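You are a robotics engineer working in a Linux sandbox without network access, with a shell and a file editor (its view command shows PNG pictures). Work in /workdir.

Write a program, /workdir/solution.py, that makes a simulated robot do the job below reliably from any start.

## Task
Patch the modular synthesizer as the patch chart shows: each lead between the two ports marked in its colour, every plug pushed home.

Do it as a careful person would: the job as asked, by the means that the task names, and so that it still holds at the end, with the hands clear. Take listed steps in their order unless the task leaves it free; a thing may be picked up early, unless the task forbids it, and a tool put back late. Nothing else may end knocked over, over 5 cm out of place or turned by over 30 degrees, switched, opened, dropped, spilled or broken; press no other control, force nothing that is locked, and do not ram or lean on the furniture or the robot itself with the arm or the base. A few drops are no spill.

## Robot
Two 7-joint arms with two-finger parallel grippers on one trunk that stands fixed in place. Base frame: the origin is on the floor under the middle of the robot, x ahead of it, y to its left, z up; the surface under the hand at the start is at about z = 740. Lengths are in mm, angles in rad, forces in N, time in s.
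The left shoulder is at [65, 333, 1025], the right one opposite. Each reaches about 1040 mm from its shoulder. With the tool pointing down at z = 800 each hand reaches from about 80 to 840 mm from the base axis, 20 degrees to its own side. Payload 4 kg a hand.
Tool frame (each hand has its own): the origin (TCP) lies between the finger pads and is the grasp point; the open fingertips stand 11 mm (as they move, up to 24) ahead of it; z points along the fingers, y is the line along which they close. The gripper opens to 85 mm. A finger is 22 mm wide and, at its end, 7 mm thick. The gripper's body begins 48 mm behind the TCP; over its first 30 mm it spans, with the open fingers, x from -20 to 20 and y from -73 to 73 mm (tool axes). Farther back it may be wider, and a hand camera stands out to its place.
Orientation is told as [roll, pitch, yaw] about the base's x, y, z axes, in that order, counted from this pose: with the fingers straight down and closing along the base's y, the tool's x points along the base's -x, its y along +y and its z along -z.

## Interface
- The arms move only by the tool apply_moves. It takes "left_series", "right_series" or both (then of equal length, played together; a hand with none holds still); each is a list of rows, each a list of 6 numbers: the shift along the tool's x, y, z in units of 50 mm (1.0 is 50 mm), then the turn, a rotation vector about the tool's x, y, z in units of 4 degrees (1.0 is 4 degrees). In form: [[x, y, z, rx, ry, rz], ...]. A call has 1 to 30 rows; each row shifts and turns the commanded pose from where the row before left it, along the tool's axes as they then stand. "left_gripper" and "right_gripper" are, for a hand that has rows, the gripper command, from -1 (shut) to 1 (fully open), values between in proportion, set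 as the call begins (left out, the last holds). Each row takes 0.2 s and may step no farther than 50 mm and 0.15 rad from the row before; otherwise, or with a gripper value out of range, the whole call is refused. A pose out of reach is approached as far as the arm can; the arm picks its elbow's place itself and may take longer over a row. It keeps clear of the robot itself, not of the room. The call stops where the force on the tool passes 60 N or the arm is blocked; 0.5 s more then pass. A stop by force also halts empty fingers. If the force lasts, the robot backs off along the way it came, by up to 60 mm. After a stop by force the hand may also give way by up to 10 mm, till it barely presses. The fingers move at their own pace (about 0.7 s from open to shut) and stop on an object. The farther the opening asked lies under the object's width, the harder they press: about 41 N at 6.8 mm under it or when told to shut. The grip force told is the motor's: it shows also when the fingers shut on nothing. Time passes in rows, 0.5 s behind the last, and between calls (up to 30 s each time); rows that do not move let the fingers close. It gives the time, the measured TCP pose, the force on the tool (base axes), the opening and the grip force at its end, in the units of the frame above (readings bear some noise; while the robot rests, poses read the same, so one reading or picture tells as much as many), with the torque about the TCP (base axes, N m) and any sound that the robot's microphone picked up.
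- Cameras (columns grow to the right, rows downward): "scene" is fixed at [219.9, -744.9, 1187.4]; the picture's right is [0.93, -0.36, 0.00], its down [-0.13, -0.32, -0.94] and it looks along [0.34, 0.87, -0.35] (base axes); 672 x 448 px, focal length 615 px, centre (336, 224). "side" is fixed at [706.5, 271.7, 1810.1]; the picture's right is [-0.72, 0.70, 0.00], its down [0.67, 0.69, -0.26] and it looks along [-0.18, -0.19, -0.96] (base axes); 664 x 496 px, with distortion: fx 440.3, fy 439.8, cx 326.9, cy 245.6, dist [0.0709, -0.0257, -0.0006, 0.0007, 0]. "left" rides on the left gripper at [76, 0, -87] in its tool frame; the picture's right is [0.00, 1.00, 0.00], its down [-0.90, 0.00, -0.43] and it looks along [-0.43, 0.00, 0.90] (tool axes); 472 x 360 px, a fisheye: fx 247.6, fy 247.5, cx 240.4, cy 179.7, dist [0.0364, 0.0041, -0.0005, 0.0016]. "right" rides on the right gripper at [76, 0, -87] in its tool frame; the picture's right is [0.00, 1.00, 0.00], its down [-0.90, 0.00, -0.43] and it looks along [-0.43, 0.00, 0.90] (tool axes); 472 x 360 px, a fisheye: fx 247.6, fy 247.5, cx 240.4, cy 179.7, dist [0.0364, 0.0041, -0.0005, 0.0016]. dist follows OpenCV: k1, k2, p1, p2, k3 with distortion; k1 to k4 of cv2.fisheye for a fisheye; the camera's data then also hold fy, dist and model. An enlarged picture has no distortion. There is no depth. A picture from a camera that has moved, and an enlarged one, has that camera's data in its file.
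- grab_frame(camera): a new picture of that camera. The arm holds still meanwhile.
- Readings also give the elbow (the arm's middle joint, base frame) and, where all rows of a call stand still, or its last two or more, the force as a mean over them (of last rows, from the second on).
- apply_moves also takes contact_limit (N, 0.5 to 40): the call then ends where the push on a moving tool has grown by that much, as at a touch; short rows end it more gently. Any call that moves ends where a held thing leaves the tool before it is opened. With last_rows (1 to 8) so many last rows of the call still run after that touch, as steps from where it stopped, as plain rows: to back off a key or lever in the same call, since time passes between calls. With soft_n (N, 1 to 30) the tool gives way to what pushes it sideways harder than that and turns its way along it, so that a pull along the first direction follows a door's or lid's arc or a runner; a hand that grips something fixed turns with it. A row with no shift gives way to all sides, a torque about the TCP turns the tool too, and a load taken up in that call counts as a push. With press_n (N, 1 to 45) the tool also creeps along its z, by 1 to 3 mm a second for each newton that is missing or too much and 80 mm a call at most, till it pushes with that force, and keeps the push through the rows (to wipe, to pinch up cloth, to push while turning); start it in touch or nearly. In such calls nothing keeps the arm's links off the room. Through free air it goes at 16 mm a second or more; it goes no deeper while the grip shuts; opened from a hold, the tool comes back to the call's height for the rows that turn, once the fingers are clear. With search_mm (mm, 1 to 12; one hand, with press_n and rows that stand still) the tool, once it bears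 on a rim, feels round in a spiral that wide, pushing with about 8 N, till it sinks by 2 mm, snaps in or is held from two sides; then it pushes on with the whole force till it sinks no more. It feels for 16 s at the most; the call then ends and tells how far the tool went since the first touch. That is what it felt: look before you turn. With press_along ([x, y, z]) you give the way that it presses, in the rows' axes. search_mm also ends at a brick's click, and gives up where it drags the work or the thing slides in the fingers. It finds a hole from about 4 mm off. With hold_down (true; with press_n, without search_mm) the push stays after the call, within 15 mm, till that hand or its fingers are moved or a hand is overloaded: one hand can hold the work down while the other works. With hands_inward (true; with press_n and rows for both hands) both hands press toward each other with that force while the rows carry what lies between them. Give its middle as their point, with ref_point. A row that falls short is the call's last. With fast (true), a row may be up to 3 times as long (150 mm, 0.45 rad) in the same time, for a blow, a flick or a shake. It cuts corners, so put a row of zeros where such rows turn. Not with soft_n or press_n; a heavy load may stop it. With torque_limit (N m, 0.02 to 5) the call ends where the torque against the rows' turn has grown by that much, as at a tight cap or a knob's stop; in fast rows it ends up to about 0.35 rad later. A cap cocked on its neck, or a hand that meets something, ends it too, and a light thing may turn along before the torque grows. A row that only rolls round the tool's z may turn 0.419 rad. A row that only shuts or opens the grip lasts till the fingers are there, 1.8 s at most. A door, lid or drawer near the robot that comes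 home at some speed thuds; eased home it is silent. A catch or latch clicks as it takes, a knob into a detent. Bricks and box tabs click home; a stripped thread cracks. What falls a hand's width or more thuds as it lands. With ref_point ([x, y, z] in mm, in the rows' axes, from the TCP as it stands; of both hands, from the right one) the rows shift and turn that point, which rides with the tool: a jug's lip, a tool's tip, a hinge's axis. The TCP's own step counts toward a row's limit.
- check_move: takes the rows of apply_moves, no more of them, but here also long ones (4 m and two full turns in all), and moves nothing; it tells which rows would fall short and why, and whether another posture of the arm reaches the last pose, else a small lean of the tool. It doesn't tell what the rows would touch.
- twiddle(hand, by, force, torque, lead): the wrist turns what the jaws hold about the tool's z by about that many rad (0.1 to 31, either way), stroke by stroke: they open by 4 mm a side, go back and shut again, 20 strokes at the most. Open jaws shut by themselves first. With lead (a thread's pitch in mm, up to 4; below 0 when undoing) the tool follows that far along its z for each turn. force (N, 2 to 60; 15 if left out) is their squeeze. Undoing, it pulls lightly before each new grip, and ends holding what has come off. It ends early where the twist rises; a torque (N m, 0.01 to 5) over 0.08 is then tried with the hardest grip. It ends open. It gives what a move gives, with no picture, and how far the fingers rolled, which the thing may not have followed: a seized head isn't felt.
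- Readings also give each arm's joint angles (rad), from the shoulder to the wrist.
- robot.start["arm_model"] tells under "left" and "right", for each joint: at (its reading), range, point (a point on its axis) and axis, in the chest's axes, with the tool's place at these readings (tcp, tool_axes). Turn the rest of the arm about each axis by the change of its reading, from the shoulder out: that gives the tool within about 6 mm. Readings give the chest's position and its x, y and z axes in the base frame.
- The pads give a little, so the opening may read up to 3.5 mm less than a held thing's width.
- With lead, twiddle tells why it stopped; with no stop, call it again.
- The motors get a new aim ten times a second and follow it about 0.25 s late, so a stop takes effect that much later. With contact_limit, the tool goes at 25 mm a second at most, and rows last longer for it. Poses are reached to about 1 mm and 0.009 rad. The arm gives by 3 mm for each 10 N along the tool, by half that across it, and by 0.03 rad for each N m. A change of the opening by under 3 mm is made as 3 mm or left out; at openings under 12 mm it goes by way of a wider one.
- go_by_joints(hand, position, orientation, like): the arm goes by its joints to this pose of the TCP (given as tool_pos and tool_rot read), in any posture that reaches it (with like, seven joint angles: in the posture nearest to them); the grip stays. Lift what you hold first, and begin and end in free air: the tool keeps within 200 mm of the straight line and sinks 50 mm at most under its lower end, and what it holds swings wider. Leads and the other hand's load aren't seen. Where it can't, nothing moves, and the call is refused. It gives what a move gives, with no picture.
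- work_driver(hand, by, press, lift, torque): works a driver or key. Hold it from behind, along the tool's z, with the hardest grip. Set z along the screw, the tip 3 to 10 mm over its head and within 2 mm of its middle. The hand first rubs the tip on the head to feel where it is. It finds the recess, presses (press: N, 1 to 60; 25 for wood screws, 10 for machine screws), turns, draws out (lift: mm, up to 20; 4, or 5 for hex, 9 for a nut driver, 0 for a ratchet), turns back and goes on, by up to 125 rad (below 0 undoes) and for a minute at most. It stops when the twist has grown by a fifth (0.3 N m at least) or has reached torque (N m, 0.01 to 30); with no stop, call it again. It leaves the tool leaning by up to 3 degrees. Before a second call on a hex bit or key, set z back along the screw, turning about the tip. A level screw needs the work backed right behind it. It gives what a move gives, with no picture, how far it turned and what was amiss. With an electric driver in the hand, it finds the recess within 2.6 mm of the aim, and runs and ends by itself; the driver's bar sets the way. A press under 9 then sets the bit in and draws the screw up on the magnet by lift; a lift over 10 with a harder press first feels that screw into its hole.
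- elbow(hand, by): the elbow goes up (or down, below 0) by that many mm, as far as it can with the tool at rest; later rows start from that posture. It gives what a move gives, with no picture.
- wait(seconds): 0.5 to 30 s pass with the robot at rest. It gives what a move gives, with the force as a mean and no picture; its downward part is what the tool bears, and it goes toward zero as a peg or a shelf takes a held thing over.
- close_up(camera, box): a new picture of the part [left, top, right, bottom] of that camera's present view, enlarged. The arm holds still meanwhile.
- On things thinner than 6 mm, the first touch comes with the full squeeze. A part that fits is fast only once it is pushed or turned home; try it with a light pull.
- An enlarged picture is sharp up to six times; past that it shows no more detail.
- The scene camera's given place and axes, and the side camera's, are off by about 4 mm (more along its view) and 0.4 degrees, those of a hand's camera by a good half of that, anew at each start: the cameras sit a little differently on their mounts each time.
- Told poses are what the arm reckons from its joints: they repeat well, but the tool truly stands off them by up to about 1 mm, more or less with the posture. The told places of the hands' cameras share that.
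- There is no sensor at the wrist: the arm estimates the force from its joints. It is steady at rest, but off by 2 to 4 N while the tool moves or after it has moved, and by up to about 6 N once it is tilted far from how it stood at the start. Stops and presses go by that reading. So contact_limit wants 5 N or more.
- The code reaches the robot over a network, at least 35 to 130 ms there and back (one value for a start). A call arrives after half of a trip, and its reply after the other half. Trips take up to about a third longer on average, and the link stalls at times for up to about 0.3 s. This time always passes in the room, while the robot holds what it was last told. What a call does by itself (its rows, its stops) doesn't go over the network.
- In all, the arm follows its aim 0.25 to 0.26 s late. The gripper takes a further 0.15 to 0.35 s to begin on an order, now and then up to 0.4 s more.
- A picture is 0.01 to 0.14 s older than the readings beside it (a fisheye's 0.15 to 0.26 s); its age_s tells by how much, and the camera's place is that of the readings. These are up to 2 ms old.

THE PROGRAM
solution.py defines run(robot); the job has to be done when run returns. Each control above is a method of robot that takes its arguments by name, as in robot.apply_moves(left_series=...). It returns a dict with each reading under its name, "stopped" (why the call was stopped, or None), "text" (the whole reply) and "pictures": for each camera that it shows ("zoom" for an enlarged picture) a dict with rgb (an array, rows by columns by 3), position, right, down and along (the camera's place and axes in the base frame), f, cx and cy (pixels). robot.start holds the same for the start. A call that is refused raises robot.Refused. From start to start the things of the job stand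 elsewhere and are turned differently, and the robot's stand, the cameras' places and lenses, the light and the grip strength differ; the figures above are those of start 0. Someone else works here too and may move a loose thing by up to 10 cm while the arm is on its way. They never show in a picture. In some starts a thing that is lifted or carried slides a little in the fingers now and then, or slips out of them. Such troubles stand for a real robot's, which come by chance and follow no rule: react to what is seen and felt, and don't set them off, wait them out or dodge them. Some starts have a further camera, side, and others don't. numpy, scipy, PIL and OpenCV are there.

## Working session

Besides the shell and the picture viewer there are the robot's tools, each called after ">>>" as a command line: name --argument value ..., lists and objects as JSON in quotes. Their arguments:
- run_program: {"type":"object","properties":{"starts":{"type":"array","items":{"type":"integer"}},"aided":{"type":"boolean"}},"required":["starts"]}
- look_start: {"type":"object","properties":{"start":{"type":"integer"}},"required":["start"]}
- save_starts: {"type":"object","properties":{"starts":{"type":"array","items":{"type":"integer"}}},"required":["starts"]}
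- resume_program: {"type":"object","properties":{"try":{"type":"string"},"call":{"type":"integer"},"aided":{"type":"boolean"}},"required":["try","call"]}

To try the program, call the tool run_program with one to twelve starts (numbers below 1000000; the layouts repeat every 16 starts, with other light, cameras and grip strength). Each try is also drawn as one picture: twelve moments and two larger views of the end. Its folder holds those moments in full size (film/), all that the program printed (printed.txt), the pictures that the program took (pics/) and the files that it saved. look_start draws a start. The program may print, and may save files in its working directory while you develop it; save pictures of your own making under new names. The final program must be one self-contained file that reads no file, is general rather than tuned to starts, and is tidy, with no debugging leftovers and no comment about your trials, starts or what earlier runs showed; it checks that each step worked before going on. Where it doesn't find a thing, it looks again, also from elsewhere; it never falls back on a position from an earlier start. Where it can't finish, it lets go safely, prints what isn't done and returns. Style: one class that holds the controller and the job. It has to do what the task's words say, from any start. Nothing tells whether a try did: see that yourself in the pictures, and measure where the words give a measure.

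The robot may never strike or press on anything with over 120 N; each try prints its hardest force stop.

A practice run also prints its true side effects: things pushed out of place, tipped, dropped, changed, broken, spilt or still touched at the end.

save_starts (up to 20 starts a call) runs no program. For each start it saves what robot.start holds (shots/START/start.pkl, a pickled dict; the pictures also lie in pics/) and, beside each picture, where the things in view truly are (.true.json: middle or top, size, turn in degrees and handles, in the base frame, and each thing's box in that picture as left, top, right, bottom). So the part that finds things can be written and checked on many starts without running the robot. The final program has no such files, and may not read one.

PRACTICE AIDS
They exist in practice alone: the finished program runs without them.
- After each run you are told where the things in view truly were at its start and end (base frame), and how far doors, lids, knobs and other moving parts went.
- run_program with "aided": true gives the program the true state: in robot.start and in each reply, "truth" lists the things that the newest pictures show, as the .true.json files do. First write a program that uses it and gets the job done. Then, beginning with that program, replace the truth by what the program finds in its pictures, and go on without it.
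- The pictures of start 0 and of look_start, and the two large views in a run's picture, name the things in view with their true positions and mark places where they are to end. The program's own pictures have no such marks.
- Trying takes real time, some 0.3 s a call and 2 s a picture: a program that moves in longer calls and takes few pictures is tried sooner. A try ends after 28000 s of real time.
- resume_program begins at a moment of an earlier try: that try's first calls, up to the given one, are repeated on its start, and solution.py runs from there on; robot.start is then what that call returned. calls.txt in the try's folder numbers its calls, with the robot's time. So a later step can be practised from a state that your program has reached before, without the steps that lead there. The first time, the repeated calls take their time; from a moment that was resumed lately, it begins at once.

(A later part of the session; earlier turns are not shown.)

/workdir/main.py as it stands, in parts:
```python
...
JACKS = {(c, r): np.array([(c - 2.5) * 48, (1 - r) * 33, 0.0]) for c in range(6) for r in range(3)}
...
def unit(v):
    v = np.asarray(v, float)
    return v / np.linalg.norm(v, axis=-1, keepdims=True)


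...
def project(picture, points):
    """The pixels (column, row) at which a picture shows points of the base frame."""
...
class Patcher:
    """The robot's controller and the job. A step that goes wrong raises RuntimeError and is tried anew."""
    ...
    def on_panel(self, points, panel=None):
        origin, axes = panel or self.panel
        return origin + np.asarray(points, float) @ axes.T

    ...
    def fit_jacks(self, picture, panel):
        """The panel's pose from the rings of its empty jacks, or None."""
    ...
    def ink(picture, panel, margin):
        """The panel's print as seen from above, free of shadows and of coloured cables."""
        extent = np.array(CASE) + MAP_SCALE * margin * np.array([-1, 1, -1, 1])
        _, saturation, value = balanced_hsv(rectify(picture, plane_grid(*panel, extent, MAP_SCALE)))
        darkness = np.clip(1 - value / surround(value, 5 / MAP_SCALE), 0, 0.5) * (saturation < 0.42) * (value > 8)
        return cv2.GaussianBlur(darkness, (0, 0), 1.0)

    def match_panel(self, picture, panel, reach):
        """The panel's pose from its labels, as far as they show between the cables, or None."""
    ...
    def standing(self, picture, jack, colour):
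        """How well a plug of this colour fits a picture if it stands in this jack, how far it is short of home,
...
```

View /workdir/tmp/ends_a.png

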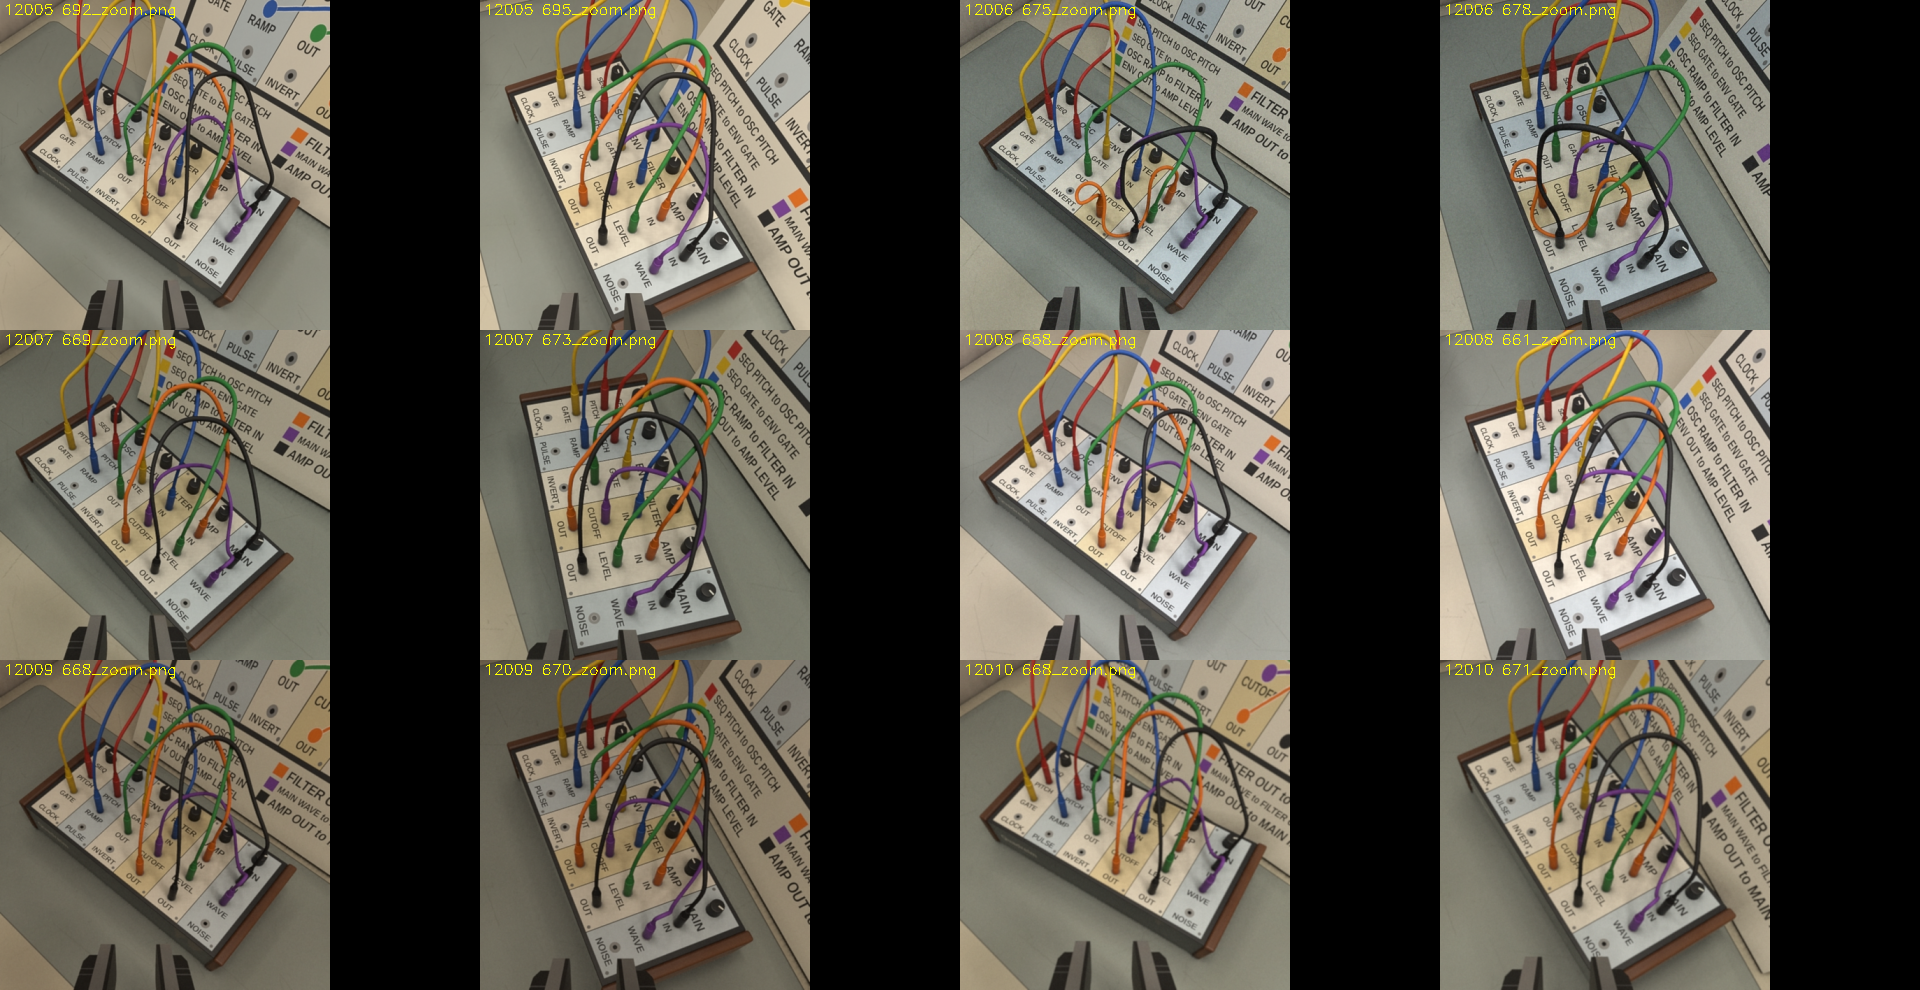

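View /workdir/tmp/ends_b.png

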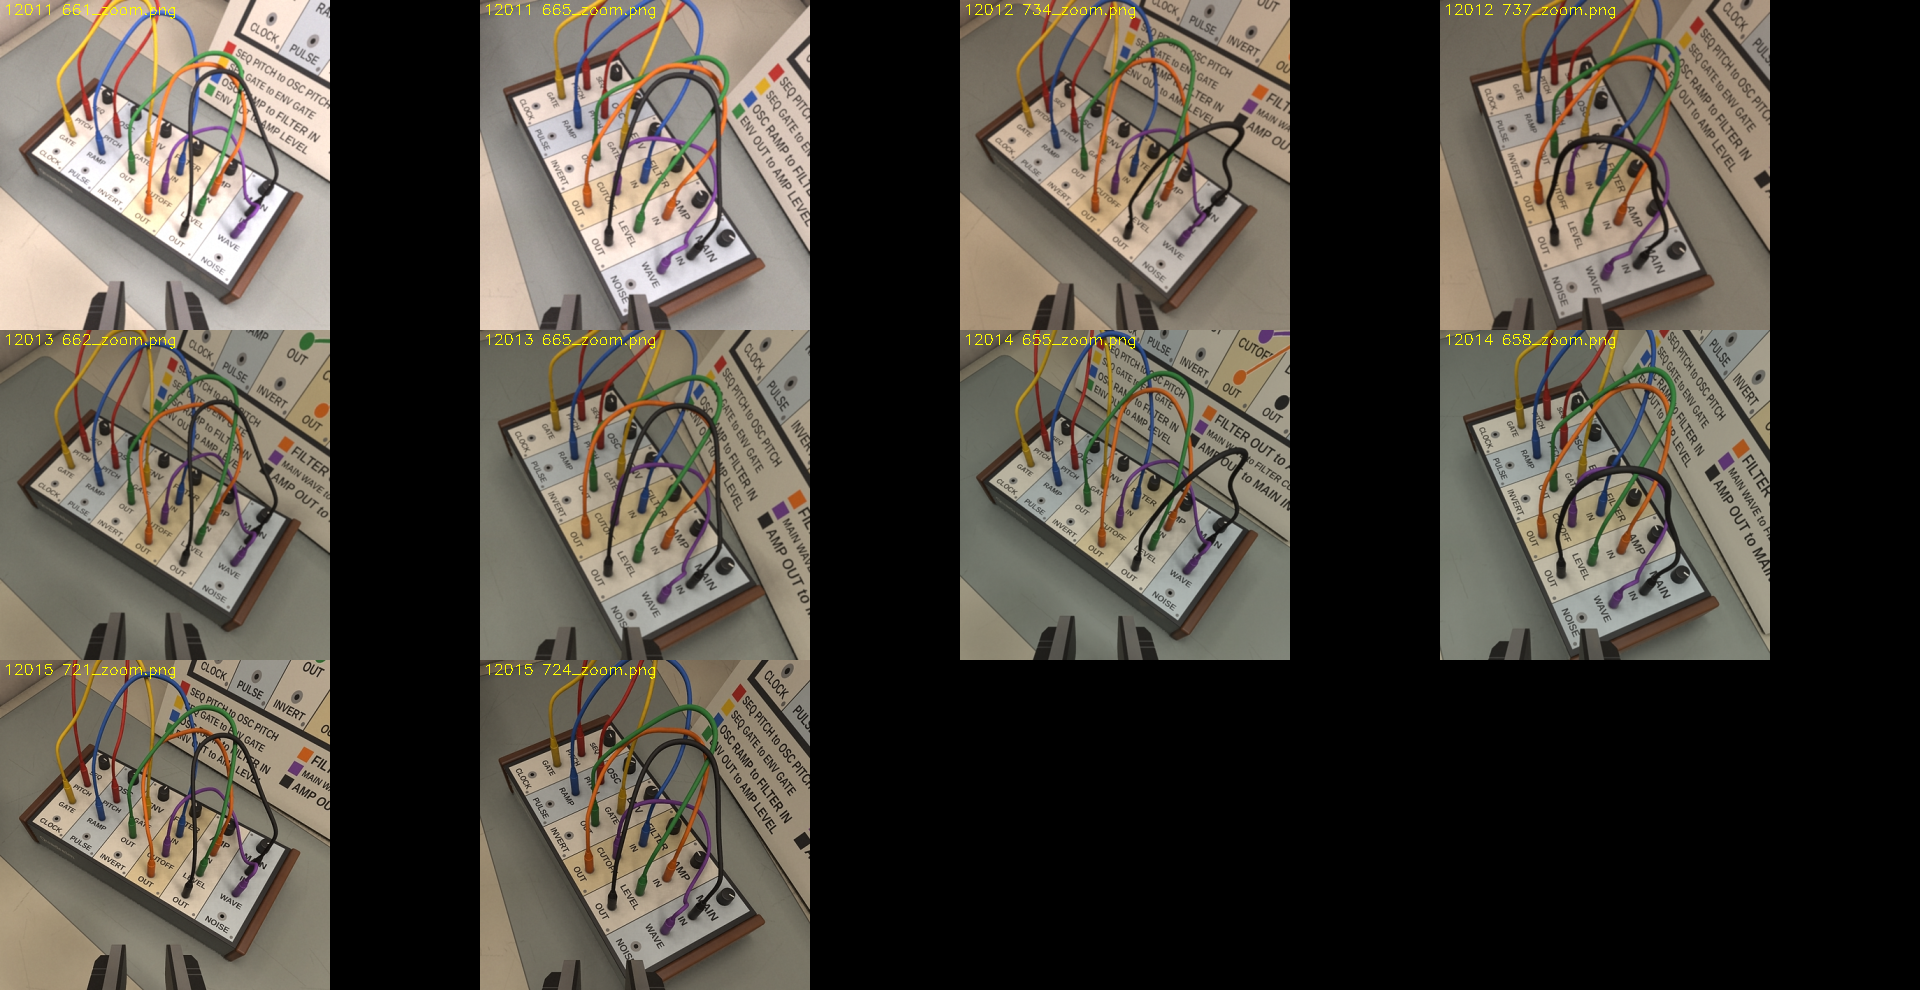

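```bash
cd /workdir && cat > tmp/measure.py <<'EOF'
import sys, glob, json, re, cv2, numpy as np
sys.path.insert(0, '/workdir')
import main as M
CH = dict(red=[(0,0),(1,0)], yellow=[(0,1),(2,0)], blue=[(1,1),(3,0)], green=[(2,1),(4,1)], orange=[(3,2),(4,0)], purple=[(3,1),(5,1)], black=[(4,2),(5,0)])
def load(f):
    d = {k: (np.array(v, float) if isinstance(v, list) else v) for k, v in json.load(open(f[:-3] + 'json')).items()}
    d['rgb'] = cv2.imread(f)[:, :, ::-1].copy()
    return d
# true middles of the red plug in jack (0,0) and the orange plug in jack (4,0)
TRUE = {12005: ((639,214),(653,22)), 12006: ((681,224),(685,32)), 12007: ((624,215),(600,24)), 12008: ((608,204),(617,12)),
        12009: ((717,305),(721,113)), 12010: ((712,214),(745,25)), 12011: ((598,221),(618,30)), 12012: ((659,252),(655,60)),
        12013: ((705,265),(729,74)), 12014: ((654,212),(666,20)), 12015: ((602,214),(632,24))}
rows = []
for s, (a, b) in TRUE.items():
    fs = sorted(glob.glob(f'/workdir/runs/063_start{s}/pics/*_zoom.png'), key=lambda f: int(re.search(r'(\d+)_zoom', f).group(1)))
    P = M.Patcher.__new__(M.Patcher); P.random = np.random.default_rng(0)
    u = M.unit([b[0]-a[0], b[1]-a[1], 0]); axes = np.column_stack([u, np.cross(M.UP, u), M.UP])
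    true = (np.r_[a, 788.5] - axes @ M.JACKS[0, 0], axes)
    for f in fs[2:6]:
        pic = load(f)
        try: panel = P.fit_jacks(pic, true)
        except Exception: panel = None
        if panel: P.panel_map = P.ink(pic, panel, 0); break
    fits = {}
    tiles = []
    for n, f in enumerate(fs[-4:]):
        pic = load(f)
        P.panel = P.match_panel(pic, true, 14)
        if not P.panel: continue
        for c, pair in CH.items():
            for j in pair:
                fits.setdefault((c, j), []).append(P.standing(pic, j, c)[:2])
        for c in ('purple', 'black'):
            for j in CH[c]:
                if (n == 0 and j in ((3,1),(4,2))) or (n == 1 and j in ((5,1),(5,0))):
                    x, y = M.project(pic, P.on_panel(M.JACKS[j] + 10 * M.UP))
                    tiles.append(cv2.resize(cv2.getRectSubPix(pic['rgb'][:, :, ::-1].copy(), (64, 80), (float(x), float(y))), None, fx=2.4, fy=2.4, interpolation=cv2.INTER_CUBIC))
    best = {k: max(v) for k, v in fits.items()}
    ref = [r for (c, j), (sc, r) in best.items() if c not in ('purple', 'black') and sc > 0.5]
    print(s, 'known-home rise %.1f..%.1f |' % (min(ref), max(ref)), ' '.join(f'{c}{j} {r:+.1f}({sc:.2f})' for (c, j), (sc, r) in best.items() if c in ('purple', 'black')), flush=True)
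    while len(tiles) < 4: tiles.append(np.zeros_like(tiles[0]))
    cv2.putText(tiles[0], str(s), (3, 14), 0, 0.5, (0, 255, 255), 1)
    rows.append(np.vstack(tiles))
cv2.imwrite('/workdir/tmp/plugs_063.png', np.hstack(rows))
EOF
timeout 300 python3 tmp/measure.py
```

```text
12005 known-home rise -0.5..1.0 | purple(3, 1) +1.5(0.45) purple(5, 1) +1.0(0.68) black(4, 2) -2.0(0.80) black(5, 0) -1.5(0.64)
12006 known-home rise -1.0..0.5 | purple(3, 1) +0.5(0.51) purple(5, 1) +1.0(0.68) black(4, 2) +0.5(0.75) black(5, 0) -1.0(0.63)
12007 known-home rise 0.0..1.5 | purple(3, 1) +1.5(0.47) purple(5, 1) +3.0(0.62) black(4, 2) -1.5(0.79) black(5, 0) -1.0(0.65)
12008 known-home rise -0.5..0.5 | purple(3, 1) +1.0(0.46) purple(5, 1) +2.0(0.62) black(4, 2) -1.0(0.79) black(5, 0) -0.5(0.71)
12009 known-home rise -0.5..1.0 | purple(3, 1) +1.0(0.53) purple(5, 1) +2.0(0.64) black(4, 2) -2.0(0.79) black(5, 0) -1.5(0.60)
12010 known-home rise 0.0..1.0 | purple(3, 1) +1.5(0.34) purple(5, 1) +1.5(0.57) black(4, 2) -2.0(0.80) black(5, 0) -1.5(0.60)
12011 known-home rise 0.0..0.5 | purple(3, 1) +1.5(0.37) purple(5, 1) +1.0(0.65) black(4, 2) -1.5(0.80) black(5, 0) -1.0(0.64)
12012 known-home rise 0.0..0.5 | purple(3, 1) +1.5(0.42) purple(5, 1) +2.5(0.59) black(4, 2) -2.0(0.79) black(5, 0) -1.5(0.63)
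12013 known-home rise -0.5..1.0 | purple(3, 1) +0.5(0.43) purple(5, 1) +0.5(0.64) black(4, 2) -1.5(0.79) black(5, 0) -1.5(0.64)
12014 known-home rise -0.5..1.0 | purple(3, 1) +0.5(0.57) purple(5, 1) +1.5(0.67) black(4, 2) -1.5(0.79) black(5, 0) -2.0(0.61)
12015 known-home rise -0.5..1.5 | purple(3, 1) +1.5(0.47) purple(5, 1) +0.5(0.74) black(4, 2) -1.5(0.80) black(5, 0) -3.0(0.63)
```

View /workdir/tmp/plugs_063.png

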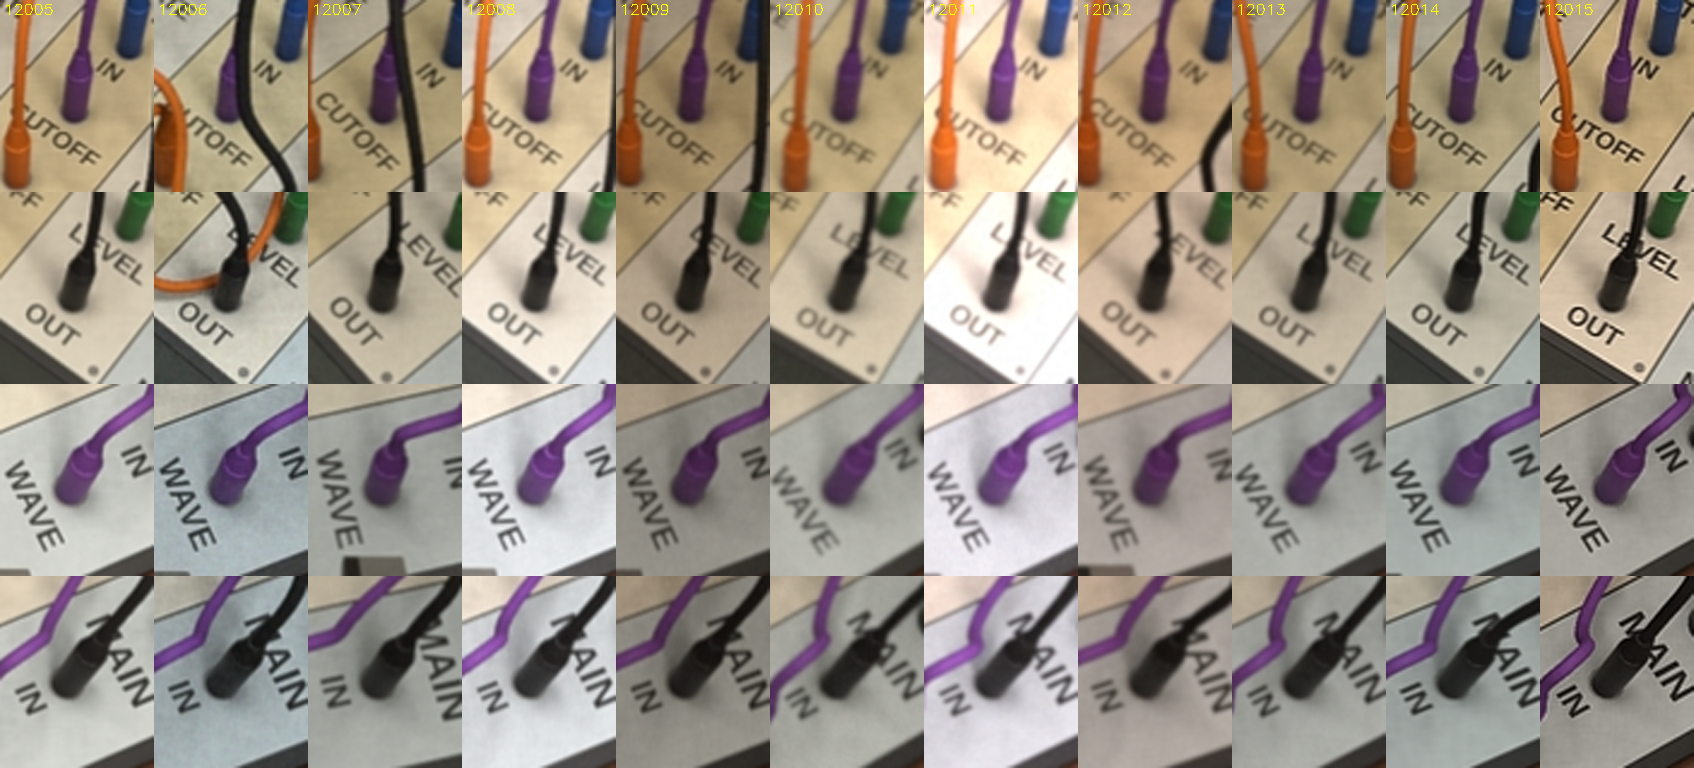

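```bash
cd /workdir && cmp solution.py runs/063_start12015/solution.py && echo "same file as the one tried"; grep -c "^class " solution.py; grep -nE "open\(|pickle|truth|imwrite|imread|np\.(load|save)|print\(" solution.py; grep -c "did not go home" runs/063_start12004/printed.txt; for s in $(seq 12005 12015); do echo "$s: $(tr '\n' ' ' < runs/063_start$s/printed.txt)"; done
```

```text
same file as the one tried
1
1411:            print(f"Trouble: {trouble}.")
1436:            print("Not done: no lead is patched.")
1448:        print(f"Not done, these leads are not patched: {', '.join(undone)}." if undone else "All leads are patched.")
28
12005: All leads are patched. 
12006: Trouble: the black lead is no longer where it was. All leads are patched. 
12007: All leads are patched. 
12008: All leads are patched. 
12009: All leads are patched. 
12010: All leads are patched. 
12011: All leads are patched. 
12012: Trouble: the black lead is no longer where it was. All leads are patched. 
12013: All leads are patched. 
12014: All leads are patched. 
12015: All leads are patched. 
```

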